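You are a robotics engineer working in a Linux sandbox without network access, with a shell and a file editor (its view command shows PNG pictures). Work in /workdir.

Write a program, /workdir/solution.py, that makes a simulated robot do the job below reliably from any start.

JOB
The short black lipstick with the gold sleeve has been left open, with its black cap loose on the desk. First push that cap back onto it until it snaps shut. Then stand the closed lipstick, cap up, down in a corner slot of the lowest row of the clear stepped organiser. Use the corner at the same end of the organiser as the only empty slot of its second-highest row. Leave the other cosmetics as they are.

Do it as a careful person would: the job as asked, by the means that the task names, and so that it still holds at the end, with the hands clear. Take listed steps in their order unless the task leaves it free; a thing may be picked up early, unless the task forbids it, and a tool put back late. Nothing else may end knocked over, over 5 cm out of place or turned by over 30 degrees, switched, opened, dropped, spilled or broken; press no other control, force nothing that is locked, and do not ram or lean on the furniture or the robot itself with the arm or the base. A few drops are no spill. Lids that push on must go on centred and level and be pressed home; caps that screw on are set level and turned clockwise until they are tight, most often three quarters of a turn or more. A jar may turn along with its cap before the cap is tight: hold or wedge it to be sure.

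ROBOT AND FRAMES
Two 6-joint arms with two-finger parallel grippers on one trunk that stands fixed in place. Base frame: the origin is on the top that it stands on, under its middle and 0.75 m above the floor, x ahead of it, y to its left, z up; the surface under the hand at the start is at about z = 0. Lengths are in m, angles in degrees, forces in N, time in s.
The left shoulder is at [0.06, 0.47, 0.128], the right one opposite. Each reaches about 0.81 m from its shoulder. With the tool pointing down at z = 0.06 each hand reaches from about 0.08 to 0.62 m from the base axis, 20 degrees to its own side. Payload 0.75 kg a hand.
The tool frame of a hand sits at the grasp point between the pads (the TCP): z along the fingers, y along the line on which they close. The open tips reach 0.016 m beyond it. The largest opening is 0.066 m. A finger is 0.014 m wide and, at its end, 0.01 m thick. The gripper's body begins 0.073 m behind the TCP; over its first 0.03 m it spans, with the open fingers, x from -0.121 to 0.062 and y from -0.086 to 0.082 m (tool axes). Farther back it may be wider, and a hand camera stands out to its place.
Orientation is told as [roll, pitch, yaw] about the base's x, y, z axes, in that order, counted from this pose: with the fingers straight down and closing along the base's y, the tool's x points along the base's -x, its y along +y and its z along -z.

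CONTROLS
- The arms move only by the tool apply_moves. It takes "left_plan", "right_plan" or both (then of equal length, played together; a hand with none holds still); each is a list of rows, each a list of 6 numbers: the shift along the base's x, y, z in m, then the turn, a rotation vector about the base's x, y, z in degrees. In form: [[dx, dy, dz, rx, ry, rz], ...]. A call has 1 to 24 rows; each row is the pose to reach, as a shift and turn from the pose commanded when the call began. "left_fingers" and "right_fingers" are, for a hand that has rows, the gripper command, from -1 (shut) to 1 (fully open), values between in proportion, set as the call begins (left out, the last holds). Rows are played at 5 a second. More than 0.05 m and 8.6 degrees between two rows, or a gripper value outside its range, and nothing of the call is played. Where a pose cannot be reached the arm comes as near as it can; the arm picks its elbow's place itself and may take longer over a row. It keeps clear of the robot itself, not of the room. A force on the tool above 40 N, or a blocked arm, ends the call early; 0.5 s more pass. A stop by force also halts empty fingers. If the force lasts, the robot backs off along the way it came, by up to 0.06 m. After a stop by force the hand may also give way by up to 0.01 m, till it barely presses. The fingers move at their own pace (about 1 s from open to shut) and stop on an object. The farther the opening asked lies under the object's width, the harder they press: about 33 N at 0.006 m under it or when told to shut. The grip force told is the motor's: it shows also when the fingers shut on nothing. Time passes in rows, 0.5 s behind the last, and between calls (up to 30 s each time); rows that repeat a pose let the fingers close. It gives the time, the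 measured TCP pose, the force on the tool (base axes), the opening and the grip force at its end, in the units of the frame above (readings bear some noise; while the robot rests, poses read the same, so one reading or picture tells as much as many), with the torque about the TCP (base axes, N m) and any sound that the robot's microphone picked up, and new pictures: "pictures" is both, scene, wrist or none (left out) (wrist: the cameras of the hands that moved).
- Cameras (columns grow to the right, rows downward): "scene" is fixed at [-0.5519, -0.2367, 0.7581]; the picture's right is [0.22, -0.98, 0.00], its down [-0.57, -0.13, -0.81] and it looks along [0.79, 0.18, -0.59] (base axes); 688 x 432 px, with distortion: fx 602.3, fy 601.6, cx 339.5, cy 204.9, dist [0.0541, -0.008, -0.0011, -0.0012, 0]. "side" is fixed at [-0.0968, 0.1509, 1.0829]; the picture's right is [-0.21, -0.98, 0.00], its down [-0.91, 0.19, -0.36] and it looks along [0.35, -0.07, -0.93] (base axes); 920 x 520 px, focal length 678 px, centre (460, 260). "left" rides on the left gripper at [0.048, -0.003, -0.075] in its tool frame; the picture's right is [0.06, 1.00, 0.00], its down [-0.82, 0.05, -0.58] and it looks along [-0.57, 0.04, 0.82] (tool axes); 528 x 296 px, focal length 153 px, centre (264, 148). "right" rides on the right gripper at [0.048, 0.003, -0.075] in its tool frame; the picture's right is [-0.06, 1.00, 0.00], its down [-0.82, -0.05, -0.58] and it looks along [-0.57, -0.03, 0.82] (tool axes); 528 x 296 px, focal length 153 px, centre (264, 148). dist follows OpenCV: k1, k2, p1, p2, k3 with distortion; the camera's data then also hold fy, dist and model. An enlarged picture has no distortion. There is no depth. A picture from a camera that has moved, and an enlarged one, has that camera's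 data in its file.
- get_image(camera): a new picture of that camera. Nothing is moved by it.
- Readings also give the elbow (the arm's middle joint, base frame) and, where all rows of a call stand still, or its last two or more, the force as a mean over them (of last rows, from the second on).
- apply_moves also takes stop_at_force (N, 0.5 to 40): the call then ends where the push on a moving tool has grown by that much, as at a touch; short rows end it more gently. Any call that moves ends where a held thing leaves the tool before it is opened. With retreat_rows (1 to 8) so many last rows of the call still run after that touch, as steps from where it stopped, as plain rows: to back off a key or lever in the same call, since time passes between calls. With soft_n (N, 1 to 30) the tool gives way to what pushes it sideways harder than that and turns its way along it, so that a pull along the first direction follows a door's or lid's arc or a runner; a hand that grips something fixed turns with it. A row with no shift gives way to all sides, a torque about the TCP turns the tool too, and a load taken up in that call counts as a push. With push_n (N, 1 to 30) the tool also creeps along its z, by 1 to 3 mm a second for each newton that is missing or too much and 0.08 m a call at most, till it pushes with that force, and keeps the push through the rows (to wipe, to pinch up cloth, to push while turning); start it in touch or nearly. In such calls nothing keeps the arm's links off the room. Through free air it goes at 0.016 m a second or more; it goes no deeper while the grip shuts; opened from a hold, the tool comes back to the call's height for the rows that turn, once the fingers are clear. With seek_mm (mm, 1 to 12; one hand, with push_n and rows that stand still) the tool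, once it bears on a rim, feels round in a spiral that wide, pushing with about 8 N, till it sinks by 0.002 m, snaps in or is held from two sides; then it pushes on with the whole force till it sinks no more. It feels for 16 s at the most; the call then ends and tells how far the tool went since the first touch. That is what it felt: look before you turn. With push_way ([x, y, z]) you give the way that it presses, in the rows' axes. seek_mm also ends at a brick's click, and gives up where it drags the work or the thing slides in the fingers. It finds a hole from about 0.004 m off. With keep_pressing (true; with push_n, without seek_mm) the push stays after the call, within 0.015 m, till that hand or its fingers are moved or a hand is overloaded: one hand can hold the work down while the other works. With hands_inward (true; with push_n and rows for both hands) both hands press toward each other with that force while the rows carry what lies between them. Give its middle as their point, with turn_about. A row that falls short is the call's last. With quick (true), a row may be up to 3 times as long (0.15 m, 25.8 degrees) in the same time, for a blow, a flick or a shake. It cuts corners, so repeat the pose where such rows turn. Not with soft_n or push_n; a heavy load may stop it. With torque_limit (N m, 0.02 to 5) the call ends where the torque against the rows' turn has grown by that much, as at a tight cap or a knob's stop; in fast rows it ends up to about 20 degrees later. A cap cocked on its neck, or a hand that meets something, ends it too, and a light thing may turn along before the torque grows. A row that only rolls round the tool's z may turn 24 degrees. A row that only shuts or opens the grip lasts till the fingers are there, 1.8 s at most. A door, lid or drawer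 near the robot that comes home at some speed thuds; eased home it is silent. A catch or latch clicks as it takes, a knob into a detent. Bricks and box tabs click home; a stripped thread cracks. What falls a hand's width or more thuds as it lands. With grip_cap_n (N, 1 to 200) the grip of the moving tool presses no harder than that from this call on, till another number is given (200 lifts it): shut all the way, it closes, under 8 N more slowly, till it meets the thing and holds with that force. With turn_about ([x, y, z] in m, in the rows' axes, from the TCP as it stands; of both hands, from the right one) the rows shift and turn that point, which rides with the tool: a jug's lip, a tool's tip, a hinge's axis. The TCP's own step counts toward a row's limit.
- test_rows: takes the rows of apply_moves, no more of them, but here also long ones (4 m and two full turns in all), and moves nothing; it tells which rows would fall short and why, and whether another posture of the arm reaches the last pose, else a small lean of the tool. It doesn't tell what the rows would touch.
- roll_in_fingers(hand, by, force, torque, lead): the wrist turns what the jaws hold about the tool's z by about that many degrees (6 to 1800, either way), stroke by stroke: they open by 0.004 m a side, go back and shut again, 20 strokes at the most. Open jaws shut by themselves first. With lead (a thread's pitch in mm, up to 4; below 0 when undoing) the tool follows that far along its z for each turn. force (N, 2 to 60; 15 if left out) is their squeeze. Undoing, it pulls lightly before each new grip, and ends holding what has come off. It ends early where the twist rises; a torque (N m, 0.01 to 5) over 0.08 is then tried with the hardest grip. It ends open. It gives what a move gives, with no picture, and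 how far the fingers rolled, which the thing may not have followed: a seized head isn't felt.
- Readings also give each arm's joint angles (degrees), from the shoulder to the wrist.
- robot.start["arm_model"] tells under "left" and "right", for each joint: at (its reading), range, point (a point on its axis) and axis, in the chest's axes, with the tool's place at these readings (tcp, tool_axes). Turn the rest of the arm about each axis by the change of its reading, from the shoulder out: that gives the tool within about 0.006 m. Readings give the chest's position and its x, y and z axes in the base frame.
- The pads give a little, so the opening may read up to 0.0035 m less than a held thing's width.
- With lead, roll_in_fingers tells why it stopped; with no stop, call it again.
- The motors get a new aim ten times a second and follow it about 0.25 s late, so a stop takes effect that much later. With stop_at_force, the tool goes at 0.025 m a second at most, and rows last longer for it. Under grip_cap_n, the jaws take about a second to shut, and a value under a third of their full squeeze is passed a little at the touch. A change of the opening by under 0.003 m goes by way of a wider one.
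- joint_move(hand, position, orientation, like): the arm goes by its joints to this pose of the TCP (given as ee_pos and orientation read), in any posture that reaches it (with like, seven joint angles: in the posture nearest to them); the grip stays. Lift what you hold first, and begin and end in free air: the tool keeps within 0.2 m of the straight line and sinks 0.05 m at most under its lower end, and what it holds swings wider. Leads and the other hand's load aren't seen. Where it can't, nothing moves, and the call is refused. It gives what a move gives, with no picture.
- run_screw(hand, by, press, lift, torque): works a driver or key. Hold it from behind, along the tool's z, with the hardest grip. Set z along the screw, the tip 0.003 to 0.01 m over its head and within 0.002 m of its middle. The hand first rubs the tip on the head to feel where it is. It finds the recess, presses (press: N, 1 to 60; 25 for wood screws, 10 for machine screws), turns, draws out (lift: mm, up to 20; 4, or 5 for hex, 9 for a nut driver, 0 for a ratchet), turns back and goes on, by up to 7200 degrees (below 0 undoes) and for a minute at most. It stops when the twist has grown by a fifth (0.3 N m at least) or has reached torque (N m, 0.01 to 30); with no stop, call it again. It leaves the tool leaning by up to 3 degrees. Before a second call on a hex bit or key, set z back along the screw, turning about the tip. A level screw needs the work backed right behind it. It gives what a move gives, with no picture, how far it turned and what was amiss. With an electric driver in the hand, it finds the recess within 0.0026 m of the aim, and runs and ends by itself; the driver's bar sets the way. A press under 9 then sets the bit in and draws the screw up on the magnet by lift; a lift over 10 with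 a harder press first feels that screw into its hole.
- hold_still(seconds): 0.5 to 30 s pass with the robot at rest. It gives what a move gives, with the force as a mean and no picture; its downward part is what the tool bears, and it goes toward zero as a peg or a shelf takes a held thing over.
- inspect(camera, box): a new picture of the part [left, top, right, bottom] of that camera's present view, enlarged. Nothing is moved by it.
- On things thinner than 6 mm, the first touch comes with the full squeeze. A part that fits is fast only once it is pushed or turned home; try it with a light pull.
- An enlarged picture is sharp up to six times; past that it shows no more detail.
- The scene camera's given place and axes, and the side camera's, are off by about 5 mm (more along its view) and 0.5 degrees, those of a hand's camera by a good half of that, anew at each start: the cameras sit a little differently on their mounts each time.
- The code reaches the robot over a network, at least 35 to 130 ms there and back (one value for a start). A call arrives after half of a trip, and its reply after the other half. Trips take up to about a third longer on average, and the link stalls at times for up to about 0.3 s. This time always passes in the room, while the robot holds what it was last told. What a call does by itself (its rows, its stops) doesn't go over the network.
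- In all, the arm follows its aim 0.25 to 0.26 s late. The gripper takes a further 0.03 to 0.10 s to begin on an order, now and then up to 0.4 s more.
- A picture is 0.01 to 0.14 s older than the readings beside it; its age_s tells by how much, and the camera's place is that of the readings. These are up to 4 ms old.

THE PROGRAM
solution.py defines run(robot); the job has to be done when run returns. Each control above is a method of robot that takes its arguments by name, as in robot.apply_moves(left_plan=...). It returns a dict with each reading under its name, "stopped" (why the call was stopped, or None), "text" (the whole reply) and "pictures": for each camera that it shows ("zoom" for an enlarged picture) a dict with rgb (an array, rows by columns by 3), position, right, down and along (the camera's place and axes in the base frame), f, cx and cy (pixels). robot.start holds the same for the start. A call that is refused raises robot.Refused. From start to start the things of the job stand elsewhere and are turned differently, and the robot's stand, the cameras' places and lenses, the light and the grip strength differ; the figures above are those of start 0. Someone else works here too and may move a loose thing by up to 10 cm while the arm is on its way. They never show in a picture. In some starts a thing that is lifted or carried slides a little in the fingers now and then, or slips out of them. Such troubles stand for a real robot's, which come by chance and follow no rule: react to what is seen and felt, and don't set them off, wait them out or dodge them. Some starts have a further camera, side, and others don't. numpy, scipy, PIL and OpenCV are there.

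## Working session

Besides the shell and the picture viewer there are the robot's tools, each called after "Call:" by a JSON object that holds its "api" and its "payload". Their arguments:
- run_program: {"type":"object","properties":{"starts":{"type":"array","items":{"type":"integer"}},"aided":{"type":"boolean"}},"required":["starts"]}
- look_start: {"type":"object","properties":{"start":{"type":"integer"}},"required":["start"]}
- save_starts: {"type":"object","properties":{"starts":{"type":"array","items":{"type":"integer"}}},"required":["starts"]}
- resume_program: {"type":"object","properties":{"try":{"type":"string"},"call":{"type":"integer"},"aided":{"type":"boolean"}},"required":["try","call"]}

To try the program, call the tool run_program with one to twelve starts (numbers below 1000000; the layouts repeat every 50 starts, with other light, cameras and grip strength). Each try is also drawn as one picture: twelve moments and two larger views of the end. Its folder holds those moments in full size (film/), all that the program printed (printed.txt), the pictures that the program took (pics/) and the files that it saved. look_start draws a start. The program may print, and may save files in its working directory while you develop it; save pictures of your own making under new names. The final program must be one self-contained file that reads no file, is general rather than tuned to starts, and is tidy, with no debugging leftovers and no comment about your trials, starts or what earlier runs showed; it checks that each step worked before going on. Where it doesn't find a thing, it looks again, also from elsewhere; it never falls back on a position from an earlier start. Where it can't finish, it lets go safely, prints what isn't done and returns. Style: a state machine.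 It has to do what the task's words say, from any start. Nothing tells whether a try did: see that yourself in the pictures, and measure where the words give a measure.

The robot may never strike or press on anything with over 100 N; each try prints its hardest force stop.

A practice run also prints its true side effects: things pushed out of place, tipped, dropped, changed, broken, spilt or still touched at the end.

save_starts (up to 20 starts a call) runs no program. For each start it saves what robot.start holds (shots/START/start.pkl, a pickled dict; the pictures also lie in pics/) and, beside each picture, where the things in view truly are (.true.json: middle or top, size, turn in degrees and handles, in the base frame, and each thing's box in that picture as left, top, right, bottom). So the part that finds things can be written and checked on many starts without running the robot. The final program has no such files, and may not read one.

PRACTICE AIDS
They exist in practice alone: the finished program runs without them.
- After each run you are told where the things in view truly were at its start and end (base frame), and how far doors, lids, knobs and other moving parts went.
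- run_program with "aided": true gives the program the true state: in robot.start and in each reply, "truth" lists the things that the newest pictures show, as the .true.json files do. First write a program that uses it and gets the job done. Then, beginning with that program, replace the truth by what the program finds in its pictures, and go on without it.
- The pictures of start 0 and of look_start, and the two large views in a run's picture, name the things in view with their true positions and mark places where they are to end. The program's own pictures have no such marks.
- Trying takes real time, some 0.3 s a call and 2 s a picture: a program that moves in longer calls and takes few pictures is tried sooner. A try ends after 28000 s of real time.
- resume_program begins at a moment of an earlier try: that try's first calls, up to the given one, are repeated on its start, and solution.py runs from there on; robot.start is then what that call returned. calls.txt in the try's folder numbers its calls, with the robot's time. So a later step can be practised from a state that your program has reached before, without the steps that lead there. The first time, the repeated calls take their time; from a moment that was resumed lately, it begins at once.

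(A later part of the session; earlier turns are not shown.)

```bash
cd /workdir && cat p2_round.py
```

```text
# ---------------------------------------------------------------- the cap and the lipstick

DARK, BRIGHT, GOLD = (1, 0), (-1, 0), (0, -1)  # how grey and gold change outward over an edge
FOOT, SIDE, TOP = -1, 0, 1


class Round:
    """The outline of a round thing.

    Each edge is (part, radius, height or span of heights, rounding, contrast), in mm. The part
    is a cylinder's side or the circle at one of its ends. Where the thing is made of several
    cylinders, the solids (radius, low, high) tell how each hides the edges of the others; a plain
    thing is one cylinder, whose outline is the same either way round.
    """

    def __init__(self, name, height, grip, edges, solids=()):
        self.name, self.height, self.grip = name, height, grip
        self.solids, self.plain = np.array(solids) * MM, not solids
        rows = []
        for part, radius, span, rounding, contrast in edges:
            heights = np.resize(np.linspace(np.min(span), np.max(span), 16), 32)
            rows += [(part, t, radius * MM, z * MM, rounding * MM, *contrast)
                     for t, z in zip(np.linspace(-1, 1, 32), heights)]
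        self.table = np.array(rows)

    def outline(self, pose, eye, pick=slice(None)):
        """Edge points, tangents, outward normals and visibility; pose.p may hold many places."""
        part, t, radius, height, rounding = self.table[pick, :5].T[..., None]
        foot, axis = pose.p[..., None, :], pose.axis
        toward = across(eye - foot, axis)
        grazing = np.arccos(np.minimum(radius / norm(toward)[..., None], 1))
        facing = part * (dot(eye - foot, axis)[..., None] - height) > 0
        bearing = np.where(facing, np.pi + t * (np.pi - grazing),
                           grazing * np.where(part == SIDE, np.sign(t), 0.95 * t))
        outward = np.cos(bearing) * unit(toward) + np.sin(bearing) * np.cross(axis, unit(toward))
        points = foot + radius * outward + height * axis
        tangents = np.where(part == SIDE, axis, np.cross(axis, outward))
        normals = unit(np.cross(tangents, points - eye))
        normals *= np.sign(dot(normals, outward + part * axis))[..., None]
        points = points + rounding * normals
        seen = np.ones(points.shape[:-1], bool)
        for width, low, high in self.solids:
            own = (low <= height[:, 0]) & (height[:, 0] <= high)
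            seen &= own | ~Pose(foot, pose.R).hides(points, eye, width, low, high)
        return points, tangents, normals, seen

    def strength(self, view, grid, pixel_size):
        """How strong an edge of the right contrast each line of samples crosses."""
        profile = sum(self.table[:, [5 + k]] * sample(image, grid).mean(2)
                      for k, image in enumerate((view.grey, view.gold)))
        return gaussian_filter1d(profile, 1.4, axis=1, order=1) / 6

    def likeness(self, view, poses, gap, hidden):
        """How well the picture shows the thing at each place, by the contrast over its outline."""
        pick = slice(2, None, 4)
        points, _, normals, seen = self.outline(poses, view.eye, pick)
        inner, outer = view.project(points - gap * normals), view.project(points + gap * normals)
        blur = max(0.3 * gap / view.pixel_size(poses.p.mean(0)), 0.4)
        grey = cv2.GaussianBlur(np.log(view.grey + 12), (0, 0), blur) / 0.6
        gold = cv2.GaussianBlur(view.gold / (view.grey + 12), (0, 0), blur) / 0.25
        step = sum(self.table[pick, 5 + k] * (sample(image, outer) - sample(image, inner))
                   for k, image in enumerate((grey, gold)))
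        if hidden:
            seen &= ~hidden(points, view.eye)
        return dot(np.clip(step, -1, 1), seen & view.shows(outer)) / np.maximum(seen.sum(-1), 12)

    def peaks(self, view, guess, radius, hidden):
        """Scored poses that the picture suggests, from the guess moved over the desk; best first."""
        gap = max(2.2 * MM, 1.3 * view.pixel_size(guess.p))
        steps = np.arange(-radius, radius, 0.6 * gap)
        feet = guess.p + np.stack(np.meshgrid(steps, steps, [0.0]), -1).reshape(-1, 3)
        toward = unit(across(view.eye - feet, guess.axis))
        body, aside = feet + 10 * MM * guess.axis + 7 * MM * toward, np.cross(guess.axis, toward)
        pixels = view.project(body + np.array([0, -15 * MM, 15 * MM])[:, None, None] * aside)
        middle, left, right = sample(view.grey, pixels) + 12
        feet = feet[(middle < 0.65 * np.maximum(left, right)) & view.shows(pixels[0])]
        if not len(feet):
            return
        scores = self.likeness(view, Pose(feet, guess.R), gap, hidden)
        while scores.max() > 0.55:
            distance = norm(feet - feet[scores.argmax()])
            weights = (distance < 2 * gap) * np.maximum(scores - scores.max() + 0.08, 0)
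            yield scores.max(), Pose(weights @ feet / weights.sum(), guess.R)
            scores[distance < 2 * BODY_RADIUS] = 0

    def search(self, view, guesses, radius, hidden=None, count=1):
        """The likeliest poses within the radius of the guesses; best first."""
        scored = [peak for guess in guesses for peak in self.peaks(view, guess, radius, hidden)]
        return best_apart(scored, count, BODY_RADIUS, self.height / 2)

    def attitudes(self, thing):
        """Two lists of guesses at the thing's place: standing, and lying in any direction."""
        place = thing.p if thing.stands else thing.at(self.height / 2) - BODY_RADIUS * UP
        lying = [Rotation.from_euler("yz", [90, heading], degrees=True).as_matrix()
                 for heading in range(0, 180 if self.plain else 360, 12)]
        return [Pose(place)], [Pose(place + BODY_RADIUS * UP - self.height / 2 * axes[:, 2], axes)
                               for axes in lying]

    def right_way_round(self, view, thing):
        """A lying thing's pose, told from its nearer end: the foot has a hole or a red label."""
        flipped = Pose(thing.at(self.height), thing.R * [1, -1, -1])
        near, far = sorted((thing, flipped), key=lambda pose: norm(pose.p - view.eye))
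        upper = unit(across(UP, near.axis))
        arc = np.array([rotation(turn * near.axis) @ upper for turn in np.linspace(-1.8, 1.8, 25)])
        radii = np.array([3, 8, 8.5, 9])[:, None, None] * MM
        middle, *rim = sample(view.grey, view.project(near.p + radii * arc))
        hollow = np.median(middle) < 0.5 * np.median(np.max(rim, 0))
        line = view.project(near.at(np.arange(-10, 4)[:, None] * MM))
        red, green, _ = (sample(channel, line) + 12 for channel in cv2.split(view.rgb))
        return near if hollow or np.percentile(red / green, 80) > 1.25 else far


CAP = Round("cap", CAP_HEIGHT, 33 * MM,
            [(FOOT, 9.4, 0.3, 0.3, DARK), (SIDE, 9.7, (2, 39), 0, DARK),
             (TOP, 8.45, 39.7, 1.25, DARK)])
OPEN = Round("open lipstick", OPEN_HEIGHT, 26 * MM,
             [(FOOT, 8.3, 1.7, 1.4, DARK), (SIDE, 9.7, (3, 27), 0, DARK),
              (TOP, 8.9, 27.1, 0.8, DARK), (FOOT, 7.65, 28, 0, BRIGHT),
              (SIDE, 7.45, (33, 49), 0, GOLD), (TOP, 7.2, 49.5, 0.4, GOLD)],
             solids=[(10.2, 0, 27.5), (8.2, 28, 50)])
CLOSED = Round("closed lipstick", CLOSED_HEIGHT, BASE_HEIGHT + CAP.grip,
               [(FOOT, 8.3, 1.7, 1.4, DARK), (SIDE, 9.7, (3, 27), 0, DARK),
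                (SIDE, 9.7, (30, 67), 0, DARK), (TOP, 8.45, 67.7, 1.25, DARK)])
```

```bash
cd /workdir && cat p3_org.py p4_arm.py
```

```text
# ---------------------------------------------------------------- the organiser

def rim_points(rows, columns):
    """Points on the plane of the rims, in the organiser's frame, by row and column lines.

    That frame lies on the desk under the middle of the front rim, with x toward the back.
    """
    rows, columns = (grid.ravel() for grid in np.meshgrid(rows, columns))
    return np.c_[rows * ROW_PITCH, (columns - COLUMNS / 2) * COLUMN_PITCH, FRONT_RIM + rows * ROW_RISE]


def between_lines(first, last):
    """Places along a line of slots that keep off the crossings."""
    return (np.arange(first, last)[:, None] + np.linspace(0.18, 0.82, 5)).ravel()


class Rims:
    """Stretches of the organiser's rims, which show as thin bright lines."""

    def __init__(self, lengthwise, rising):
        self.points = np.vstack([lengthwise, rising])
        self.tangents = np.repeat([[0, 1, 0], unit(np.array([ROW_PITCH, 0, ROW_RISE]))],
                                  [len(lengthwise), len(rising)], axis=0)

    def outline(self, pose, eye):
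        points, tangents = pose.world(self.points), self.tangents @ pose.R.T
        return points, tangents, unit(np.cross(tangents, points - eye)), np.ones(len(points), bool)

    def strength(self, view, grid, pixel_size):
        """How much brighter each sample is than both of its sides."""
        width = np.clip(2 * MM / pixel_size, 1.5, 7.0)
        profile = gaussian_filter1d(np.log(sample(view.grey, grid).mean(2) + 12), 0.7 * width, axis=1)
        sides = [np.roll(profile, way * int(round(2 * width)), 1) for way in (-1, 1)]
        return (profile - np.mean(sides, 0)) * (profile > np.maximum(*sides)) / 0.12

    def showing(self, view, pose):
        """For each point, how clearly the picture has a line there."""
        reach = max(0.8 * MM / view.pixel_size(pose.p), 1.0)
        return edge_offsets(view, self, *self.outline(pose, view.eye)[:3], reach)[2]


LOW_RIMS = Rims(rim_points(range(3), between_lines(0, COLUMNS)),
                rim_points(between_lines(0, 2), range(COLUMNS + 1)))
NO_RIMS = (Rims(rim_points([-1], between_lines(0, COLUMNS)),
                rim_points(between_lines(-1, 0), range(COLUMNS + 1))),
           Rims(rim_points(range(3), between_lines(-1, 0)), rim_points(between_lines(0, 2), [-1])),
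           Rims(rim_points(range(3), between_lines(COLUMNS, COLUMNS + 1)),
                rim_points(between_lines(0, 2), [COLUMNS + 1])))


def line_map(layer, degrees):
    """Where a map of the desk has a thin bright line that runs in the given direction."""
    way = np.array([np.sin(np.radians(degrees)), np.cos(np.radians(degrees))])
    stroke, flanks = np.zeros((7, 7), np.float32), np.zeros((7, 7), np.uint8)
    cv2.line(stroke, *np.round(3 + np.outer([-3, 3], way)).astype(int).tolist(), 1.0)
    flanks[tuple(np.round(3 + np.outer([-2.4, 2.4], way * [1, -1])).astype(int).T)] = 1
    along = cv2.filter2D(layer, -1, stroke / stroke.sum())
    lift = np.clip((along - cv2.dilate(along, flanks, borderType=cv2.BORDER_REFLECT)) / 0.05, 0, 1)
    return cv2.blur(cv2.dilate(lift, np.ones((2, 2))), (2, 2), anchor=(0, 0))


def grid_candidates(view, centre, radius, yaws, heights, count=8, cell=1.6 * MM):
    """Poses on the desk that put the most of the lower rims on bright lines; best first."""
    rims = Rims(rim_points(range(3), np.arange(0.5, COLUMNS)),
                rim_points([0.25, 0.75, 1.25, 1.75], range(COLUMNS + 1)))
    size, border = 2 * int(radius / cell) + 1, int(norm(rims.points).max() / cell) + 2
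    steps = (np.arange(size + 2 * border) - size // 2 - border) * cell
    desk = centre + np.stack(np.broadcast_arrays(steps[:, None], steps, 0.0), -1)
    smooth = cv2.GaussianBlur(np.log(view.grey + 12), (0, 0), 0.4 * cell / view.pixel_size(centre))

    @cache
    def layer(z):
        return sample(smooth, view.project(desk + z * UP))

    @cache
    def lines(z, degrees):
        return line_map(layer(z), degrees)

    found = []
    for height, yaw in product(heights, yaws):
        axes = rotation(np.radians(yaw) * UP)
        points, tangents, _, _ = rims.outline(Pose(centre + height * UP, axes), view.eye)
        rays = points - view.eye
        seen_as = tangents - rays * tangents[:, 2:] / rays[:, 2:]
        directions = np.round(np.degrees(np.arctan2(seen_as[:, 1], seen_as[:, 0])) / 15) % 12 * 15
        corners = np.round((points - centre) / cell).astype(int) + border
        score = sum(lines(z, degrees)[i:i + size, j:j + size]
                    for (i, j, _), z, degrees in zip(corners, points[:, 2], directions)) / len(points)
        peaks = (score == cv2.dilate(score, np.ones((9, 9)))) & (score > max(0.7 * score.max(), 0.3))
        found += [(score[i, j], Pose(desk[i + border, j + border] + height * UP, axes))
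                  for i, j in np.argwhere(peaks)]
    return best_apart(found, count, 12 * MM)


def find_organiser(view, centre, radius, yaws, heights=(0.0,), tilt=0.1, hidden=None,
                   in_view=0.9, least=0.5):
    """The organiser's pose: where its grid fits and goes no farther than it should. Or None."""
    best = None
    for guess, shift in product(grid_candidates(view, centre, radius, yaws, heights), (0, 3, -3)):
        guess = guess.shifted(shift * MM * guess.R[:, 0])
        pose, share = fit(view, LOW_RIMS, guess, hidden, slack=3 * MM, tilt=tilt)
        merit = share - 0.5 * max(rims.showing(view, pose).mean() for rims in NO_RIMS)
        if merit > least and view.shows(view.project(pose.world(LOW_RIMS.points))).mean() > in_view:
            best, least = pose, merit
    return best


def corner_column(view, organiser):
    """The end column on the side of the second-highest row's only empty slot; None if unclear.

    A thing shows its foot in the front half of its slot; an empty slot looks like the lower ones.
    """
    channels = cv2.split(np.log(cv2.GaussianBlur(view.rgb, (0, 0), 1) + 12))

    def colours(row, column):
        points = rim_points(row + np.linspace(0.1, 0.55, 10), column + np.linspace(0.2, 0.8, 12))
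        pixels = view.project(organiser.world(points))
        return np.stack([sample(channel, pixels) for channel in channels], -1)

    tints = []
    for column in range(COLUMNS):
        change = colours(ROWS - 2, column) - np.median(colours(ROWS - 3, column), 0)
        tints.append(np.percentile(np.maximum(np.ptp(change, axis=1), np.abs(change.mean(1)) / 5), 75))
    palest, next_palest = sorted(tints)[:2]
    if palest > 0.08 or next_palest < 2 * palest + 0.02:
        return None
    return 0 if np.argmin(tints) < COLUMNS / 2 else COLUMNS - 1


# ---------------------------------------------------------------- the arms

class Arm:
    """One arm. Its commands lead each joint by that joint's sag and friction."""

    FRICTION = np.radians([0.15, 0.26, 0.42, 0.1, 0.2, 0.14])
    LOAD_FRICTION = np.radians([0, 1.8, 0, 0, 0, 0])  # per metre of the tool's lever
    SAG = np.radians([0, 2.75, 1.27, 2.35, 1.25, 0])  # likewise
    WIDEST = 66 * MM

    def __init__(self, robot, side):
        self.robot, self.side = robot, side
        model, chest = robot.start["arm_model"][side], np.array(robot.start["chest position"])
        self.real = [i for i, axis in enumerate(model["axis"]) if any(axis)]
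        self.joint_axes = unit(np.array(model["axis"])[self.real])
        self.joint_points = np.array(model["point"])[self.real] + chest
        self.model_joints = np.radians(model["at"])[self.real]
        self.model_tool = Pose(np.array(model["tcp"]) + chest,
                               Rotation.from_matrix(np.transpose(model["tool_axes"])).as_matrix())
        self.extra_sag, self.extra_friction = np.zeros((2, 6))
        self.heard = ""
        self.read(robot.start)
        self.commanded = self.pose
        self.camera = View(robot.start["pictures"][side])
        self.mount = Pose((self.camera.eye - self.pose.p) @ self.pose.R,
                          self.camera.axes @ self.pose.R)

    def read(self, reply):
        roll, pitch, yaw = reply[self.side + "_orientation"]
        self.pose = Pose(np.array(reply[self.side + "_ee_pos"]), tool_axes(yaw, -pitch, roll))
        self.joints = self.refine(self.pose, np.radians(reply[self.side + "_joint angles"])[self.real])
        self.width = reply[self.side + "_gripper_width"]
        self.heard += reply.get("heard") or ""

    # Kinematics.

    def chain(self, joints):
        """The tool's pose and its Jacobian."""
        turned, moved, lines = np.eye(3), np.zeros(3), []
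        for axis, point, angle in zip(self.joint_axes, self.joint_points, joints - self.model_joints):
            lines.append((turned @ axis, turned @ point + moved))
            turn = rotation(axis * angle)
            moved, turned = moved + turned @ (point - turn @ point), turned @ turn
        tool = Pose(turned @ self.model_tool.p + moved, turned @ self.model_tool.R)
        return tool, np.array([np.r_[np.cross(a, tool.p - p), a] for a, p in lines]).T

    def refine(self, pose, joints):
        for _ in range(40):
            tool, jacobian = self.chain(joints)
            error = np.r_[pose.p - tool.p, turn_between(tool.R, pose.R)]
            step = np.linalg.solve(jacobian.T @ jacobian + 1e-8 * np.eye(6), jacobian.T @ error)
            joints = joints + step * min(1.0, 0.3 / max(np.abs(step).max(), 1e-9))
            if np.abs(step).max() < 1e-6:
                break
        return joints

    def bearing(self, point):
        """Degrees from straight ahead to the point, about this arm's waist."""
        x, y, _ = point - self.joint_points[0]
        return np.degrees(np.arctan2(y, x))

    def solve(self, pose):
        """Joint angles for the pose, with the elbow up and the wrist not flipped."""
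        waist, yaw = self.bearing(pose.p), np.degrees(np.arctan2(-pose.R[0, 1], pose.R[1, 1]))
        joints = self.refine(pose, np.radians([waist, 0, 90, 0, 90, waist - yaw]))
        return (joints + np.pi) % (2 * np.pi) - np.pi

    def nudged(self, joints, point, by):
        """The pose that shifts a point which rides with the tool, and leaves the wrist joints."""
        tool, jacobian = self.chain(joints)
        motion = jacobian[:3] + np.cross(jacobian[3:].T, point - tool.p).T
        return self.chain(joints + np.r_[np.linalg.solve(motion[:, :3], by), 0, 0, 0])[0]

    def route(self, start, goal, step):
        """Joint angles that take the tool along a straight line, easing in and out."""
        first, last = self.chain(start)[0], self.solve(goal)
        stages = [self.chain(joints)[0].R for joints in np.linspace(start, last, 5)]
        turn = 4 * max(norm(turn_between(a, b)) for a, b in zip(stages, stages[1:]))
        count = max(norm(goal.p - first.p) / step, np.degrees(max(turn, np.abs(last - start).max())) / 6)
        path = []
        for t in np.linspace(0, 1, int(1.5 * count) + 2)[1:]:
            t = t * t * (3 - 2 * t)
            joints = start + t * (last - start)
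            path.append(self.refine(Pose(first.p + t * (goal.p - first.p), self.chain(joints)[0].R), joints))

    def aim(self, joints, way=0):
        """The pose to command so that the joints, each going its way, get there."""
        lever = self.chain(joints)[1][2]
        friction = self.FRICTION + self.LOAD_FRICTION * np.abs(lever) + self.extra_friction
        return self.chain(joints + self.SAG * lever + self.extra_sag + friction * way)[0]

    def rows(self, poses):
        """The poses as shifts and turns from the commanded one; the turns may pass half a turn."""
        rows, last = [], np.zeros(3)
        for p, R in poses:
            turn = turn_between(self.commanded.R, R)
            last = min(turn, turn - 2 * np.pi * unit(turn), key=lambda option: norm(option - last))
            rows.append(np.r_[p - self.commanded.p, np.degrees(last)].tolist())
        return rows

    def allows(self, rows):
        try:
            reply = self.robot.test_rows(**{self.side + "_plan": rows})
        except self.robot.Refused:
            return False
        return "every row is in reach" in reply["text"]

    def can_reach(self, poses, margin):
        """Whether the arm can go to the first pose and through the others, with room to all sides."""
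        way = self.route(self.joints, poses[0], 0.05)
        way = [self.chain(joints)[0] for joints in way[len(way) // 6::len(way) // 6 + 1]]
        way += [pose.shifted(margin * side) for pose in poses for side in SIDES]
        return self.allows(self.rows(way))

    # Motion.

    def apply(self, rows, **options):
        reply = self.robot.apply_moves(**{self.side + "_plan": rows}, **options)
        self.read(reply)
        return reply["stopped"] or "out of reach" in reply["text"] and "out of reach"

    def play(self, poses, **options):
        for first in range(0, len(poses), 24):
            batch = poses[first:first + 24]
            trouble = self.apply(self.rows(batch), **options)
            if trouble:
                self.make_room()
                self.commanded = self.aim(self.joints)
                raise Setback(f"the arm stopped short: {trouble}")
            self.commanded = batch[-1]

    def make_room(self):
        """Where the arm is at the edge of its reach, steps a little away from that edge."""
        free = [side for side in SIDES if self.allows([[*(12 * MM * side).tolist(), 0, 0, 0]])]
        if np.any(np.sum(free, 0)):
            self.apply([[*(7 * MM * unit(np.sum(free, 0))).tolist(), 0, 0, 0]] * 2)

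    def move(self, goal, step=0.025, free=True, **options):
        """Moves straight to the pose. Short moves through free air trim the leads for that place."""
        start = self.joints
        path = self.route(start, goal, step)
        change = np.diff(np.vstack([start, path]), axis=0)
        ways = np.sign(change) * (np.abs(change).sum(0) > np.radians(0.08))
        aims = [self.aim(joints, way) for joints, way in zip(path, ways)]
        self.play([*aims, aims[-1], aims[-1], self.aim(path[-1])], **options)
        if np.abs(path[-1] - start).max() > np.radians(5):
            self.extra_sag, self.extra_friction = np.zeros((2, 6))
        elif free:
            short = np.clip(path[-1] - self.joints, -0.01, 0.01)
            self.extra_sag += 0.25 * short
            self.extra_friction += 0.25 * short * ways[-1]

    def travel(self, goal, height, **options):
        """Goes up, over and down to the pose, with the TCP no lower than the height on the way."""
        if self.pose.p[2] < height - 0.02:
            self.move(self.pose.shifted((height - self.pose.p[2]) * UP), step=0.015)
        if goal.p[2] < height - 0.02:
            self.move(goal.shifted((height - goal.p[2]) * UP))
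        self.move(goal, **options)

    def nudge(self, point, by, **options):
        self.move(self.nudged(self.joints, point, by), step=4 * MM, **options)

    def settle(self, goal, within=1 * MM):
        for _ in range(4):
            if norm(goal.p - self.pose.p) < within:
                break
            self.nudge(self.pose.p, goal.p - self.pose.p)

    def push(self, way, force, rows):
        """Goes on that way until it presses with the force."""
        self.play([self.commanded] * rows, push_n=force, push_way=way.tolist())
        self.commanded = self.pose

    def reset_command(self):
        """In free air, after a push or a stop: gives the robot a known pose to count rows from."""
        aim = self.aim(self.joints)
        angles = Rotation.from_matrix(aim.R @ tool_axes(0)).as_euler("xyz", degrees=True)
        with suppress(self.robot.Refused):
            self.read(self.robot.joint_move(hand=self.side, position=aim.p.tolist(),
                                            orientation=angles.tolist()))
            self.commanded = aim

    def opened(self, width):
        """The option of a move that sets the fingers to this width."""
        return {self.side + "_fingers": 2 * width / self.WIDEST - 1}

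    def fingers(self, width):
        self.play([self.commanded] * 6, **self.opened(width))

    # The hand's camera.

    def look(self):
        return View(self.robot.get_image(camera=self.side)["pictures"][self.side])

    def zoom(self, points, margin):
        self.camera.eye = self.pose.p + self.pose.R @ self.mount.p
        self.camera.axes = self.mount.R @ self.pose.R.T
        return enlarge(self.robot, self.side, self.camera, points, margin)

    def pose_in(self, view):
        """The tool's pose when the hand's camera took the picture."""
        axes = view.axes.T @ self.mount.R
        return Pose(view.eye - axes @ self.mount.p, axes)
```

```bash
cd /workdir && cat p5_hand.py
```

```text
LEAN = 15.0           # of the tool against the axis of the thing that it grips
LOOK_LEAN = 25.0      # for a first look: from straight above, a glossy side mirrors the desk
LOW_LEAN = -20.0      # for a thing that lies, so that it can be stood up with the same grip
OPENING = 40 * MM
FINGER_WIDTH = 14 * MM
FINGERTIP = 17.5 * MM  # beyond the TCP
TRAVEL_HEIGHT = 0.125  # of the TCP on its way over the desk
IN_SIGHT = np.array([35, 0, 105]) * MM  # in the tool's frame: seen well, past a held cap too
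HAND_BODY = np.array(list(product(range(-121, 63, 3), range(-86, 83, 3), (-73, -88, -103)))) * MM


def grip_pose(model, thing, yaw, lean=LEAN, above=0.0):
    """The tool's pose for a grip; at a thing that lies, the fingertips stay just off the desk."""
    forward = tool_axes(yaw)[:, 0]
    turn = aligning(max(UP, forward, -forward, key=lambda way: way @ thing.axis), thing.axis)
    above += 0 if thing.stands else 11 * MM
    return Pose(thing.at(model.grip) + above * turn[:, 2], turn @ tool_axes(yaw, lean))


def footprint(tool):
    """The part of the desk over which the hand's body is too low to pass a standing lipstick."""
    points = tool.world(HAND_BODY)
    return across(points[points[:, 2] < OPEN_HEIGHT + 5 * MM])


def look_pose(point, yaw, lean=LOOK_LEAN):
    axes = tool_axes(yaw, lean)
    return Pose(point - axes @ IN_SIGHT, axes)


def usual_hold(model):
    """How a thing sits in the tool's frame when it is gripped as planned."""
    return Pose(np.zeros(3)).into(grip_pose(model, Pose(np.zeros(3)), 0))


def holding(held, foot, yaw, up=UP, tilt=0.0):
    """The tool's pose that has a held thing's foot there and its top tilted toward the camera."""
    axes = tool_axes(yaw, LEAN + tilt)
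    axis = rotation(np.radians(tilt) * unit(np.cross(up, axes[:, 0]))) @ up
    axes = aligning(axes @ held.axis, axis) @ axes
    return Pose(foot - axes @ held.p, axes)


class Hand(Arm):
    """The working arm. load is the model of what it holds, held that thing's pose in the tool,
    and origin the place on the desk where that stood."""

    load = held = origin = None

    @property
    def thing(self):
        return self.held.out_of(self.pose)

    @property
    def lean(self):
        """Of the tool against the axis of the held thing."""
        return np.degrees(np.arctan2(-self.held.axis[0], -self.held.axis[2]))

    @property
    def reach_down(self):
        """From the TCP to the held thing's foot, along its axis."""
        return -self.held.p @ self.held.axis

    @property
    def holds_well(self):
        """Whether the thing sits so that it can be worked with."""
        return 7 < self.lean < 30 and abs(self.reach_down - self.load.grip) < 10 * MM

    def resting(self, spot, yaw):
        """The tool's pose that has the thing stand on the spot, or lie there if the grip is unfit."""
        steepest = 45 + 0.6 * self.reach_down / MM  # beyond it, the camera would touch the desk
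        if -30 < self.lean < steepest + 15:
            return holding(self.held, spot, yaw, tilt=min(steepest - self.lean, 0))
        axis = unit(across(tool_axes(yaw) @ self.held.axis))
        return holding(self.held, spot + BODY_RADIUS * UP - self.load.height / 2 * axis, yaw, axis)

    def yaws(self, place, widest=180):
        """Yaws for working at a place; first those that face sideways, where the arm is finest."""
        offs = sorted(range(-widest, widest + 1, 15), key=abs)
        return [self.bearing(place) - 90 - off for off in offs]

    # Seeing.

    def cover(self, view):
        """Tells which points the fingers and the held thing hide in the picture."""
        tool, half = self.pose_in(view), self.width / 2
        thing = self.load and self.held.out_of(tool)

        def hidden(points, eye):
            start, way = tool.local(eye), (points - eye) @ tool.R
            share = (start[0] - FINGER_WIDTH / 2) / np.maximum(-way[..., 0], 1e-6)
            aside = np.abs(start[1] + share * way[..., 1]) - half
            depth = start[2] + share * way[..., 2]
            covered = (share < 1) & (aside > 0) & (depth < FINGERTIP - 0.75 * aside)
            if thing:
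                covered |= thing.hides(points, eye, BODY_RADIUS + 0.5 * MM, -0.5 * MM, self.load.height)
            return covered

        return hidden

    def spot(self, model, guess, radius, any_way=False):
        """A thing's pose, from a close look within the radius of the guess."""
        view = self.zoom([guess.p, guess.at(model.height)], radius + 12 * MM)
        cover = self.cover(view)
        likely = [pose for guesses in (model.attitudes(guess) if any_way else [[guess]])
                  for pose in model.search(view, guesses, radius, cover, count=3)]
        pose, share = best_fit(view, model, likely, cover)
        if share < 0.65:
            raise Setback(f"the {model.name} is not where it was")
        if any_way and not pose.stands and model.plain:
            return model.right_way_round(view, pose)
        return pose

    def fit_held(self, view, model, held, **options):
        tool = self.pose_in(view)

        def behind_fingers(points, eye):
            x, y, z = tool.local(points).T / MM
            return (x < 10) & (np.abs(y) > 6.5) & (z < 18.5)

        pose, share = fit(view, model, held.out_of(tool), behind_fingers, **options)
        return pose.into(tool), share

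    def measure_load(self, model=None):
        """Finds how the thing sits in the fingers; model is what it should have become by now."""
        model = model or self.load
        if self.width < 10 * MM:
            self.load = None
            raise Setback(f"the {model.name} is not in the fingers")
        foot = self.load.height - model.height
        view = self.zoom([self.thing.at(foot - 8 * MM), self.thing.at(self.load.height)], 13 * MM)
        best, (least, leeway) = 0, (0.6, 14 * MM) if model is self.load else (0.85, 7 * MM)
        for swing, slide in product((0, -12, 12, -24, 24), (0, 5, -5, 10)):
            turn = rotation([0, np.radians(swing), 0])
            guess = Pose(turn @ self.held.at(foot - slide * MM), turn @ self.held.R)
            held, share = self.fit_held(view, model, guess, slack=3 * MM, tilt=5)
            if share > best + 0.05 and abs(self.held.local(held.p)[2] - foot) < leeway:
                found, best = held, share
            if best > 0.9:
                break
        if best < least:
            raise Setback(f"the {model.name} cannot be made out in the fingers")
        self.load, self.held = model, found

    def follow_load(self, view):
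        """Checks in a picture that the thing still sits as it did."""
        held, share = self.fit_held(view, self.load, self.held, slack=1.5 * MM, tilt=0.3)
        if share < 0.5 or norm(held.p - self.held.p) > 1.2 * MM or self.width < 10 * MM:
            self.measure_load()
        else:
            self.held = Pose(held.p, self.held.R)

    # Handling.

    def way_down(self, model, thing, yaw, lean):
        """Poses for the first look, the approach and the grip."""
        low = grip_pose(model, thing, yaw, lean)
        nearer = 0 if thing.stands else model.height / 3 * tool_axes(yaw)[:, 0]
        return [look_pose(thing.at(model.height / 2) + nearer, yaw), low.shifted(30 * MM * UP), low]

    def choose_grip(self, model, thing, neighbour):
        """Yaw and lean for a grip that is in reach and keeps the hand off the neighbour."""
        if thing.stands:
            grips = list(product((LEAN, 25, 35), self.yaws(thing.p)))
        else:
            along = np.degrees(np.arctan2(thing.axis[1], thing.axis[0]))
            grips = [(LOW_LEAN, along), *product((5, 20, 35), (along, along + 180))]
        for margin, (lean, yaw) in product((25, 18, 10, 0), grips):
            way = self.way_down(model, thing, yaw, lean)
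            if neighbour and margin:
                gap = across(neighbour.p - way[-1].p)
                beside = norm(gap) < 60 * MM and abs(unit(gap) @ tool_axes(yaw)[:, 1]) > 0.6
                if beside or (norm(footprint(way[-1]) - neighbour.p) < 25 * MM).any():
                    continue
            if self.can_reach(way, margin * MM):
                return yaw, lean
        raise Setback(f"the {model.name} is out of reach")

    def grip(self, model, thing, neighbour=None):
        """Grips a thing on the desk from above."""
        for _ in range(4):
            yaw, lean = self.choose_grip(model, thing, neighbour)
            self.travel(self.way_down(model, thing, yaw, lean)[0], TRAVEL_HEIGHT, **self.opened(OPENING))
            expected, thing = thing, self.spot(model, thing, 45 * MM, any_way=True)
            if (angle_between(expected.axis, thing.axis) < 25
                    and self.can_reach(self.way_down(model, thing, yaw, lean), 13 * MM)):
                break
        for above, within in ((model.height - model.grip + 25 * MM, 3 * MM), (0, 1 * MM)):
            self.move(grip_pose(model, thing, yaw, lean, above), step=0.012)
            self.settle(grip_pose(model, thing, yaw, lean, above), within)
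            thing = self.spot(model, thing, 12 * MM)
        held = thing.into(self.pose)
        self.fingers(0)
        self.load, self.origin = model, thing.p * [1, 1, 0]
        self.held = Pose(held.p * [1, 0, 1], aligning(UP, unit(held.axis * [1, 0, 1])))
        if abs(self.width - 2 * BODY_RADIUS) > 4 * MM:
            self.release()
            raise Setback(f"the fingers missed the {model.name}")

    def release(self):
        self.load = None
        self.fingers(OPENING)

    def rise(self, by):
        """Draws straight up, away from whatever it touches."""
        self.move(self.pose.shifted(by * UP), step=0.008, free=False)
        self.reset_command()
```

```bash
cd /workdir && cat p6_job.py; cat dev.py x_drop.py ev.sh
```

```text
# ---------------------------------------------------------------- the job

HOOK_TILT = 20.0
DESK = np.array([0.2, -0.15, 0.0])  # the middle of the desk in the right hand's reach
REST = Pose(np.array([0.3, -0.42, 0.25]), tool_axes(0))
VANTAGES = [Pose(np.array(place), tool_axes(yaw, -10))
            for place, yaw in (([0.24, -0.18, 0.22], 0), ([0.08, -0.2, 0.2], 0),
                               ([0.14, -0.24, 0.2], 75), ([0.18, -0.12, 0.2], -60))]


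class Job:
    """A state machine: each state takes one step, checks it and returns the next state."""

    MOST_STEPS = 100
    MOST_RETRIES = 4  # after setbacks of one kind

    def __init__(self, robot):
        self.robot, self.hand = robot, Hand(robot, "right")
        self.cameras = [name for name in ("scene", "side") if name in robot.start["pictures"]]
        self.setbacks = Counter()
        self.organiser = self.column = None
        self.model = self.lipstick = self.yaw = self.upright = self.drift = None

    @property
    def snapped(self):
        return "snap" in self.hand.heard

    def run(self):
        state = self.make_way
        for _ in range(self.MOST_STEPS):
            try:
                state = state()
            except (Setback, self.robot.Refused) as setback:
                print(f"{state.__name__}: {setback}")
                self.setbacks[str(setback)] += 1
                if self.setbacks[str(setback)] > self.MOST_RETRIES:
                    break
                state = self.recover
            if state is None:
                return
        self.give_up()

    # Looking around.

    def views(self):
        """Wide pictures, each with the means to enlarge it: first from here, then from elsewhere."""
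        hand = self.hand
        for place in (None, REST, *VANTAGES):
            if place:
                hand.travel(place, 0.2)
            for name in self.cameras if place is None or place is REST else ():
                view = View(self.robot.get_image(camera=name)["pictures"][name])
                yield view, partial(enlarge, self.robot, name, view)
            yield hand.look(), hand.zoom

    def find(self, *models):
        """The first of these things that is seen, as (model, pose). After a setback it may lie."""
        for (view, zoom), lying, model in ((pictures, lying, model) for pictures in self.views()
                                           for lying in range(1 + bool(self.setbacks)) for model in models):
            for guess in model.search(view, model.attitudes(Pose(DESK))[lying], 0.3, count=4):
                close = zoom([guess.p, guess.at(model.height)], 20 * MM)
                for place in model.search(close, model.attitudes(guess)[lying], 8 * MM):
                    if fit(close, model, place, slack=3 * MM, tilt=3)[1] > 0.8:
                        return model, place
        raise Setback(f"the {models[0].name} is nowhere to be seen")

    def bare_spots(self):
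        """Places and yaws to set the load down where a picture shows nothing; last, its own place."""
        hand = self.hand
        waist = across(hand.joint_points[0])
        spots = sorted((waist + radius * rotation(np.radians(bearing) * UP)[:, 0]
                        for radius in (0.25, 0.28) for bearing in range(60, 101, 8)),
                       key=lambda spot: norm(spot - hand.pose.p))
        patch = np.array(list(product(range(-64, 65, 2), range(-64, 65, 2), [0]))) * MM
        for view, _ in self.views():
            shade = np.log(view.grey + 12)
            detail = np.abs(cv2.GaussianBlur(shade, (0, 0), 1.5) - cv2.GaussianBlur(shade, (0, 0), 4))
            taken = np.float32((detail > 0.06) | (view.grey < 0.7 * np.median(view.grey)))
            for room, spot in product((65 * MM, 45 * MM), spots):
                for yaw in hand.yaws(spot, widest=90):
                    needed = np.vstack([spot + patch[norm(patch) < room], footprint(hand.resting(spot, yaw))])
                    pixels = view.project(needed)
                    if view.shows(pixels).all() and sample(taken, pixels).max() < 0.5:
                        yield spot, yaw
        yield from product([hand.origin], hand.yaws(hand.origin))

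    def capping_yaw(self, place):
        """A yaw at which the hand has room to put the cap on a lipstick at that place, or None."""
        held = self.hand.held if self.hand.load is CAP else usual_hold(CAP)
        steps = ((0.1, 0), (OPEN_HEIGHT + 15 * MM, HOOK_TILT), (OPEN_HEIGHT, HOOK_TILT), (BASE_HEIGHT, 0))
        for yaw in self.hand.yaws(place, widest=90):
            if self.hand.can_reach([holding(held, place + z * UP, yaw, UP, tilt) for z, tilt in steps], 18 * MM):
                return yaw
        return None

    # States: getting ready.

    def make_way(self):
        """Takes the left hand off the working side."""
        left = Arm(self.robot, "left")
        if left.pose.p[1] < 0.3:
            left.travel(Pose(REST.p * [1, -1, 1], REST.R), 0.19)
        self.hand.reset_command()
        return self.choose_slot

    def choose_slot(self):
        """Finds the organiser and reads from its second-highest row which corner is meant."""
        hand = self.hand
        for view, _ in self.views():
            rough = find_organiser(view, DESK + [0.1, 0, 0], 0.3, range(0, 360, 3))
            for x in (-0.02, 0.01) if rough else ():
                place = rough.world(np.array([x, 0, 0.2]))
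                hand.travel(Pose(place, tool_axes(rough.heading, LEAN)), 0.2)
                close = hand.zoom(rough.world(rim_points([-1, ROWS], [0, COLUMNS])), 35 * MM)
                found = find_organiser(close, rough.p, 0.05, rough.heading + np.arange(-9, 10, 3),
                                       (-0.01, 0.0, 0.01), 5, hand.cover(close), least=0.75)
                if found and self.column is None:
                    self.column = corner_column(close, found)
                if found and self.column is not None:
                    self.organiser = found
                    return self.take_stock
        raise Setback("the organiser's empty slot cannot be made out")

    def take_stock(self):
        """Decides from what is in the hand and on the desk what has to be done next."""
        hand = self.hand
        if self.organiser is None:
            return self.choose_slot
        if hand.load is OPEN or hand.load and not hand.holds_well:
            return self.set_down
        if hand.load is CLOSED:
            return self.carry
        self.model, self.lipstick = self.find(OPEN) if hand.load else self.find(OPEN, CLOSED)
        if self.model is OPEN and self.lipstick.stands:
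            self.yaw = self.capping_yaw(self.lipstick.p)
            if self.yaw is not None:
                return self.bring_cap if hand.load else self.take_cap
        return self.set_down if hand.load else self.take_lipstick

    def take_lipstick(self):
        """Grips the lipstick: to go on with it if it stands capped, else to stand it in a good place."""
        hand = self.hand
        hand.grip(self.model, self.lipstick, self.find(CAP)[1] if self.model is OPEN else None)
        if hand.load is CLOSED and hand.holds_well:
            return self.press
        hand.rise(30 * MM)
        hand.measure_load()
        return self.set_down

    def set_down(self):
        """Sets the held thing down on a bare part of the desk."""
        hand = self.hand
        for spot, yaw in self.bare_spots():
            if hand.can_reach([hand.resting(spot + z * UP, yaw) for z in (0.08, 0)], 18 * MM):
                break
        else:
            raise Setback("there is no room on the desk")
        hand.travel(hand.resting(spot + 25 * MM * UP, yaw), 0.08 + hand.load.grip)
        with suppress(Setback):
            hand.measure_load()
        if hand.load:
            hand.move(hand.resting(spot + 12 * MM * UP, yaw), step=0.008, free=False)
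            hand.push(-UP, 3, 12)
            hand.release()
            hand.rise(80 * MM)
        return self.take_stock

    # States: capping.

    def take_cap(self):
        hand = self.hand
        hand.grip(CAP, self.find(CAP)[1], self.lipstick)
        hand.rise(80 * MM)
        hand.measure_load()
        return self.take_stock

    def bring_cap(self):
        """Brings the cap over the lipstick and tilts it; notes how that shifts what the arm reads."""
        hand = self.hand
        hand.travel(look_pose(self.lipstick.at(OPEN_HEIGHT / 2), self.yaw), TRAVEL_HEIGHT)
        hand.measure_load()
        self.lipstick = hand.spot(OPEN, self.lipstick, 45 * MM)
        for x, tilt in ((0, 0), (4, HOOK_TILT)):
            before = self.lipstick
            self.put_cap(self.mouth(), x, 16, tilt, step=10 * MM)
            self.lipstick = hand.spot(OPEN, self.lipstick, 12 * MM)
        self.drift = (self.lipstick.p - before.p) / HOOK_TILT
        return self.hook

    def mouth(self):
        """The frame at the top of the sleeve, with x toward the hand's camera."""
        up = self.lipstick.axis
        facing = unit(across(tool_axes(self.yaw)[:, 0], up))
        return Pose(self.lipstick.at(OPEN_HEIGHT), np.c_[facing, np.cross(up, facing), up])

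    def put_cap(self, mouth, x, z, tilt, **options):
        foot = mouth.world(np.array([x, 0, z]) * MM)
        self.hand.move(holding(self.hand.held, foot, self.yaw, mouth.axis, tilt), **options)

    def cap_offset(self):
        """Where the cap's opening is, in mm from the top of the sleeve, by one picture of both."""
        hand = self.hand
        view = hand.zoom([self.lipstick.p, hand.thing.at(10 * MM)], 12 * MM)
        hand.follow_load(view)
        (foot, axes), sideways = self.lipstick, self.mouth().R[:, 1]
        leaning = [Pose(foot, rotation(np.radians(by) * sideways) @ axes) for by in (0, -4, 4)]
        self.lipstick, share = best_fit(view, OPEN, leaning, hand.cover(view))
        if share < 0.6:
            raise Setback("the lipstick has moved")
        return self.mouth().local(hand.held.out_of(hand.pose_in(view)).p) / MM

    def hook(self):
        """Lowers the tilted cap's low lip in front of the sleeve and draws it back against it."""
        hand = self.hand
        self.put_cap(self.mouth(), 4.5, 4.5, HOOK_TILT, step=4 * MM)
        for _ in range(10):
            miss = [4, 0, 0.7] - self.cap_offset()
            if (np.abs(miss) < [1.5, 0.6, 0.8]).all():
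                break
            miss[2] += 1.5 * (abs(miss[1]) > 1.2)
            hand.nudge(hand.thing.p, self.mouth().R @ miss * MM)
        else:
            raise Setback("the cap would not line up with the sleeve")
        self.upright = self.mouth().R
        hand.nudge(hand.thing.p, self.upright[:, 0] * (miss[0] - 6.5) * MM, free=False)
        if self.cap_offset()[0] < -1.2:
            raise Setback("the cap's lip passed over the sleeve")
        return self.slide_on

    def slide_on(self):
        """Rights the cap about its hooked lip and slides it down the sleeve."""
        depth, last_tilt = 0, HOOK_TILT
        for x, farther, tilt in ((-2.5, 1.3, 20), (-2, 1.5, 13), (-1, 2.2, 6), *[(0, 4, 0)] * 5):
            foot = self.lipstick.p + (tilt - last_tilt) * self.drift
            mouth = Pose(foot + OPEN_HEIGHT * self.upright[:, 2], self.upright)
            self.put_cap(mouth, x, -depth - farther, tilt, step=2 * MM, free=False)
            offset = self.cap_offset()
            if norm(offset[:2]) > 2.5 or offset[0] < -1.2 or last_tilt == 0 and offset[2] > -0.5:
                break
            depth, last_tilt = max(-offset[2], 0.7), tilt
            if depth > 8:
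                self.put_cap(self.mouth(), 0, -20, 0, step=2 * MM, free=False)
                return self.press
        raise Setback("the cap did not go over the sleeve")

    def press(self):
        """Presses the cap home, then lifts by it: the lipstick has to come along, at full length."""
        hand = self.hand
        for force in (12, 20, 28):
            hand.push(-hand.thing.axis, force, 10)
            if self.snapped:
                break
        hand.rise(45 * MM)
        hand.measure_load(CLOSED)
        return self.take_stock

    # States: putting it away.

    def slot(self):
        """The frame on the floor of the chosen slot."""
        x, y, _ = rim_points(0.5, self.column + 0.5)[0]
        return Pose(self.organiser.world(np.array([x, y, SLOT_FLOOR])), self.organiser.R)

    def over_slot(self, height):
        """The tool's pose with the lipstick over the slot, and its body turned off the tall things."""
        slot = self.slot()
        yaw = slot.heading + (20 if self.column else -20)
        return holding(self.hand.held, slot.at(height), yaw, slot.axis)

    def slot_view(self, margin):
        inward = -3 if self.column else 3
        corner = rim_points([0, 2], [self.column + 0.5, self.column + 0.5 + inward])
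        return self.hand.zoom(self.organiser.world(corner), margin)

    def find_slot_again(self):
        """Finds the organiser anew after a longer move, which shifts what the arm reads."""
        view, known = self.slot_view(40 * MM), self.organiser
        found = find_organiser(view, known.p, 18 * MM, known.heading + np.arange(-6, 7, 3),
                               (-0.008, 0.0, 0.008), 5, self.hand.cover(view), 0.4)
        if found is None:
            self.organiser = None
            raise Setback("the organiser is not where it was")
        self.organiser = found
        return view

    def carry(self):
        """Carries the closed lipstick to above the slot, held so that it arrives upright below."""
        hand = self.hand
        for height in (125 * MM, 65 * MM):
            pose = self.over_slot(height)
            hand.travel(pose, pose.p[2])
            hand.measure_load()
            self.find_slot_again()
        slot, low = self.slot(), hand.solve(self.over_slot(8 * MM))
        hand.move(hand.nudged(low, slot.at(8 * MM), 35 * MM * slot.axis), step=5 * MM)
        return self.lower

    def slot_offset(self):
        """Where the lipstick's foot is from the middle of the slot's floor, by one picture of both."""
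        hand = self.hand
        view = self.slot_view(18 * MM)
        hand.follow_load(view)
        near = [self.organiser.shifted(self.organiser.R @ side * 5 * MM) for side in (0 * UP, *SIDES)]
        organiser, share = best_fit(view, LOW_RIMS, near, hand.cover(view), tilt=3)
        if share < 0.7:
            raise Setback("the slot is lost from sight")
        self.organiser = organiser
        return self.slot().local(hand.held.out_of(hand.pose_in(view)).p)

    def lower(self):
        """Lowers the lipstick into the slot, centring it on the way, and sets it on the floor."""
        hand, aimed_at = self.hand, np.inf
        for _ in range(14):
            offset = self.slot_offset()
            height, aside = offset[2], norm(offset[:2])
            if height > max(aimed_at + 7 * MM, 8 * MM):
                break
            landed = height < 1.5 * MM or aimed_at + 1.5 * MM < height < 5 * MM
            if landed and aside < 3.5 * MM:
                return self.let_go
            centred = aside < (1.3 if height > 25 * MM else 2 if height > 8 * MM else 3.5) * MM
            down = min(height + 0.5 * MM, 13 * MM) if centred else 0
            aimed_at = height - down
            hand.nudge(hand.thing.p, -self.organiser.R @ np.r_[0.8 * offset[:2], down], free=height > 35 * MM)
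        raise Setback("the lipstick would not go down into the slot")

    def let_go(self):
        """Lets go, draws back and sees that the lipstick stands in the slot."""
        hand = self.hand
        hand.release()
        for lift in (45 * MM, 20 * MM, 20 * MM):
            hand.rise(lift)
            lipstick, share = fit(self.find_slot_again(), CLOSED, self.slot(), slack=4 * MM)
            if share > 0.5 and (np.abs(self.slot().local(lipstick.p)) < np.array([5, 5, 9]) * MM).all():
                return self.finish
        raise Setback("the lipstick does not stand in the slot")

    def finish(self):
        print("Done: the lipstick is capped and stands in the corner slot.")
        with suppress(Setback, self.robot.Refused):
            self.hand.travel(REST, 0.2)

    # States: when something went wrong.

    def recover(self):
        """Draws back and checks what the hand still holds."""
        hand = self.hand
        if hand.pose.p[2] < 0.11:
            hand.rise(50 * MM)
        hand.reset_command()
        if hand.load is None:
            return self.take_stock
        for model in (CLOSED, CAP) if hand.load is CAP else (hand.load,):
            with suppress(Setback):
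                hand.measure_load(model)
                return self.take_stock
            if hand.load is None:
                return self.take_stock
        return self.set_down

    def give_up(self):
        """Puts down what the hand holds and takes the hand away."""
        print("Not done: the lipstick is", "capped, but not" if self.snapped else "neither capped nor",
              "in its slot.")
        for _ in range(3):
            with suppress(Setback, self.robot.Refused):
                self.hand.rise(30 * MM)
                if self.hand.load:
                    self.set_down()
                self.hand.travel(REST, 0.2)
                return


def run(robot):
    Job(robot).run()


import pickle as _pk, traceback as _tb, time as _time
np.set_printoptions(precision=1, suppress=True, linewidth=200)
_LOG = []; _FITS = []; _NOTES = []
def note(*a):
    t = next((o['time'] for n, k, o in _LOG[::-1] if 'time' in o), 0)
    _NOTES.append('#%d t=%.0f ' % (len(_LOG) - 1, t) + ' '.join(str(x) for x in a))
class _Rec:
    def __init__(s, r): s._r = r; s.start = r.start; s.Refused = r.Refused; _LOG.append(('start', {}, r.start))
    def __getattr__(s, n):
        def f(**k):
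            try: o = getattr(s._r, n)(**k)
            except s.Refused as e: note('REFUSED', n, str(e)[:200]); raise
            _LOG.append((n, k, o))
            if o.get('stopped'): note('STOPPED', o['stopped'])
            if o.get('heard'): note('HEARD', o['heard'])
            return o
        return f
_vinit = View.__init__
def _vi(self, p): _vinit(self, p); self.n = len(_LOG) - 1
View.__init__ = _vi
_fit = fit
def fit(view, model, guess, hidden=None, *a, **k):
    pose, share = _fit(view, model, guess, hidden, *a, **k)
    pts, _, _, seen = model.outline(pose, view.eye)
    if hidden: seen = seen & ~hidden(pts, view.eye)
    if not _FITS or _FITS[-1][0] is not view: _FITS.append((view, {}))
    d = _FITS[-1][1]; key = getattr(model, 'name', 'org')
    if key not in d or share > d[key][2]: d[key] = (view.project(pts), seen, share)
    return pose, share
def _show(x):
    if isinstance(x, Pose): return 'P%s ax%s' % (x.p * 1000, np.degrees(x.axis[:2]))
    if isinstance(x, Round): return x.name
    if isinstance(x, tuple): return ' '.join(_show(a) for a in x)
    if isinstance(x, np.ndarray): return str(x * 1000 if np.abs(x).max() < .2 else x)
    if isinstance(x, float): return '%.1f' % x
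    return getattr(x, '__name__', str(x)[:20])
def _shares(): return ' '.join('%s=%.2f' % (k[:4], v[2]) for k, v in _FITS[-1][1].items()) if _FITS else ''
def _wrap(cls, name, extra=lambda s: ''):
    f = getattr(cls, name)
    def g(self, *a, **k):
        try: r = f(self, *a, **k)
        except Setback as e:
            if not hasattr(e, 'told'): note('SETBACK in', name, ':', e, '|', _shares()); e.told = 1
            raise
        note(name, '->', _show(r), extra(self)); return r
    g.__name__ = name; setattr(cls, name, g)
for _n, _f in list(vars(Job).items()):
    if callable(_f) and _n not in ('__init__', 'run', 'views', 'mouth', 'put_cap', 'slot', 'over_slot', 'slot_view', 'bare_spots', 'cap_offset', 'slot_offset', 'choose_slot', 'find_slot_again', 'find', 'bring_cap'): _wrap(Job, _n)
_wrap(Job, 'find', lambda s: _shares())
for _n in ('choose_slot', 'find_slot_again'): _wrap(Job, _n, lambda s: 'col %s slot %s %s' % (s.column, _show(s.slot()), _shares()))
_wrap(Job, 'cap_offset', lambda s: 'lip %s capTilt %s %s' % (_show(s.lipstick), np.degrees(s.hand.thing.axis @ s.mouth().R)[:2], _shares()))
_wrap(Job, 'slot_offset', lambda s: 'slot %s tilt %s %s' % (_show(s.slot()), np.degrees(s.hand.thing.axis @ s.slot().R)[:2], _shares()))
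_wrap(Job, 'bring_cap', lambda s: 'drift %s' % (-s.drift * 20000))
_wrap(Hand, 'choose_grip')
_wrap(Hand, 'spot', lambda s: _shares())
for _n in ('measure_load', 'grip'): _wrap(Hand, _n, lambda s: 'held %s w=%.1f %s' % (_show(s.held), s.width * 1000, _shares()))
_wrap(Hand, 'push', lambda s: '%s F%s' % (s.pose.p * 1000, _LOG[-1][2].get('right_mean force')))
_MOVES = []
_mv = Arm.move
def _move(self, goal, step=0.025, free=True, **o):
    start = self.joints.copy(); path = self.route(start, goal, step); lever = self.chain(path[-1])[1][2]
    sag, fr = self.SAG * lever + self.extra_sag, self.FRICTION + self.LOAD_FRICTION * np.abs(lever) + self.extra_friction
    _mv(self, goal, step, free, **o)
    if self.side == 'right': _MOVES.append(dict(n=len(_LOG) - 1, start=start, path=path, sag=sag, fr=fr, end=self.joints.copy(), free=free))
Arm.move = _move
def _dump():
    _pk.dump(_MOVES, open('moves.pkl', 'wb'))
    open('notes.txt', 'w').write('\n'.join(_NOTES) + '\n')
    _pk.dump(_LOG, open('log.pkl', 'wb'))
    ims = []
    for view, fits in _FITS:
        im = np.ascontiguousarray((255 * (view.rgb[..., ::-1] / 255) ** .75).astype(np.uint8))
        for j, (p, seen, share) in enumerate(fits.values()):
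            for a in p[seen & view.shows(p)]: cv2.circle(im, (int(round(a[0])), int(round(a[1]))), 0, [(0, 255, 0), (255, 255, 0), (0, 0, 255)][j % 3], -1)
        im = cv2.resize(im, (528, 296), interpolation=cv2.INTER_AREA)[:, 84:-84].copy()
        cv2.putText(im, '#%d ' % view.n + ' '.join('%s %.2f' % (k[:4], f[2]) for k, f in fits.items()), (3, 14), 0, .45, (0, 255, 255)); ims.append(im)
    for k in range(0, len(ims), 20):
        part = ims[k:k + 20]; part += [np.zeros_like(part[0])] * (-len(part) % 5)
        cv2.imwrite('fits%d.png' % (k // 20), np.vstack([np.hstack(part[i:i + 5]) for i in range(0, len(part), 5)]))
_run = run
def run(robot):
    try: _run(_Rec(robot))
    except Exception: print(_tb.format_exc()); note(_tb.format_exc())
    finally: _dump()

# practice only: lets the held thing fall at chosen moments
import os as _os, re as _re, sys as _sys
_N = int((_re.findall(r'start(\d+)', _os.getcwd()) or ['0'])[-1])
_rng = np.random.default_rng(_N)
_todo = [('take_cap', _rng.uniform(.7, 1)) if _N % 2 else ('bring_cap', _rng.uniform(.1, .6)), ('carry', _rng.uniform(.45, .9))]
_play = Arm.play
def _stack():
    f, out = _sys._getframe(), []
    while f: out.append(f.f_code.co_name); f = f.f_back
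    return out
def _dplay(self, poses, **o):
    if _todo and getattr(self, 'load', None) and _todo[0][0] in _stack() and not o and len(poses) > 8:
        when, share = _todo.pop(0)
        k = max(int(share * (len(poses) - 3)), 1)
        _play(self, poses[:k])
        kick = [p.shifted(np.r_[_kick * (i % 4), 0]) for i, p in enumerate([poses[k - 1]] * 4)] if when != 'bring_cap' else poses[k:k + 4]
        _play(self, kick, **self.opened(0.04))
        _play(self, (poses[k:] if when != 'bring_cap' else poses[k + 4:]) + [poses[-1]] * 2, **self.opened(0))
        note('FORCED DROP', when, self.pose.p * 1000)
    else: _play(self, poses, **o)
_kick = _rng.normal(0, .008, 2)
Arm.play = _dplay
#!/bin/bash
# ev.sh run_start from-pattern [lines]
sed -n "/$2/,\$p" runs/$1/notes.txt | grep -v -E "cap_offset|slot_offset|find_slot|take_stock ->|capping_yaw|recover ->|-> take_stock|hook ->" | sed 's/  */ /g; s/ -> None//' | cut -c1-110 | head -${3:-40}
```

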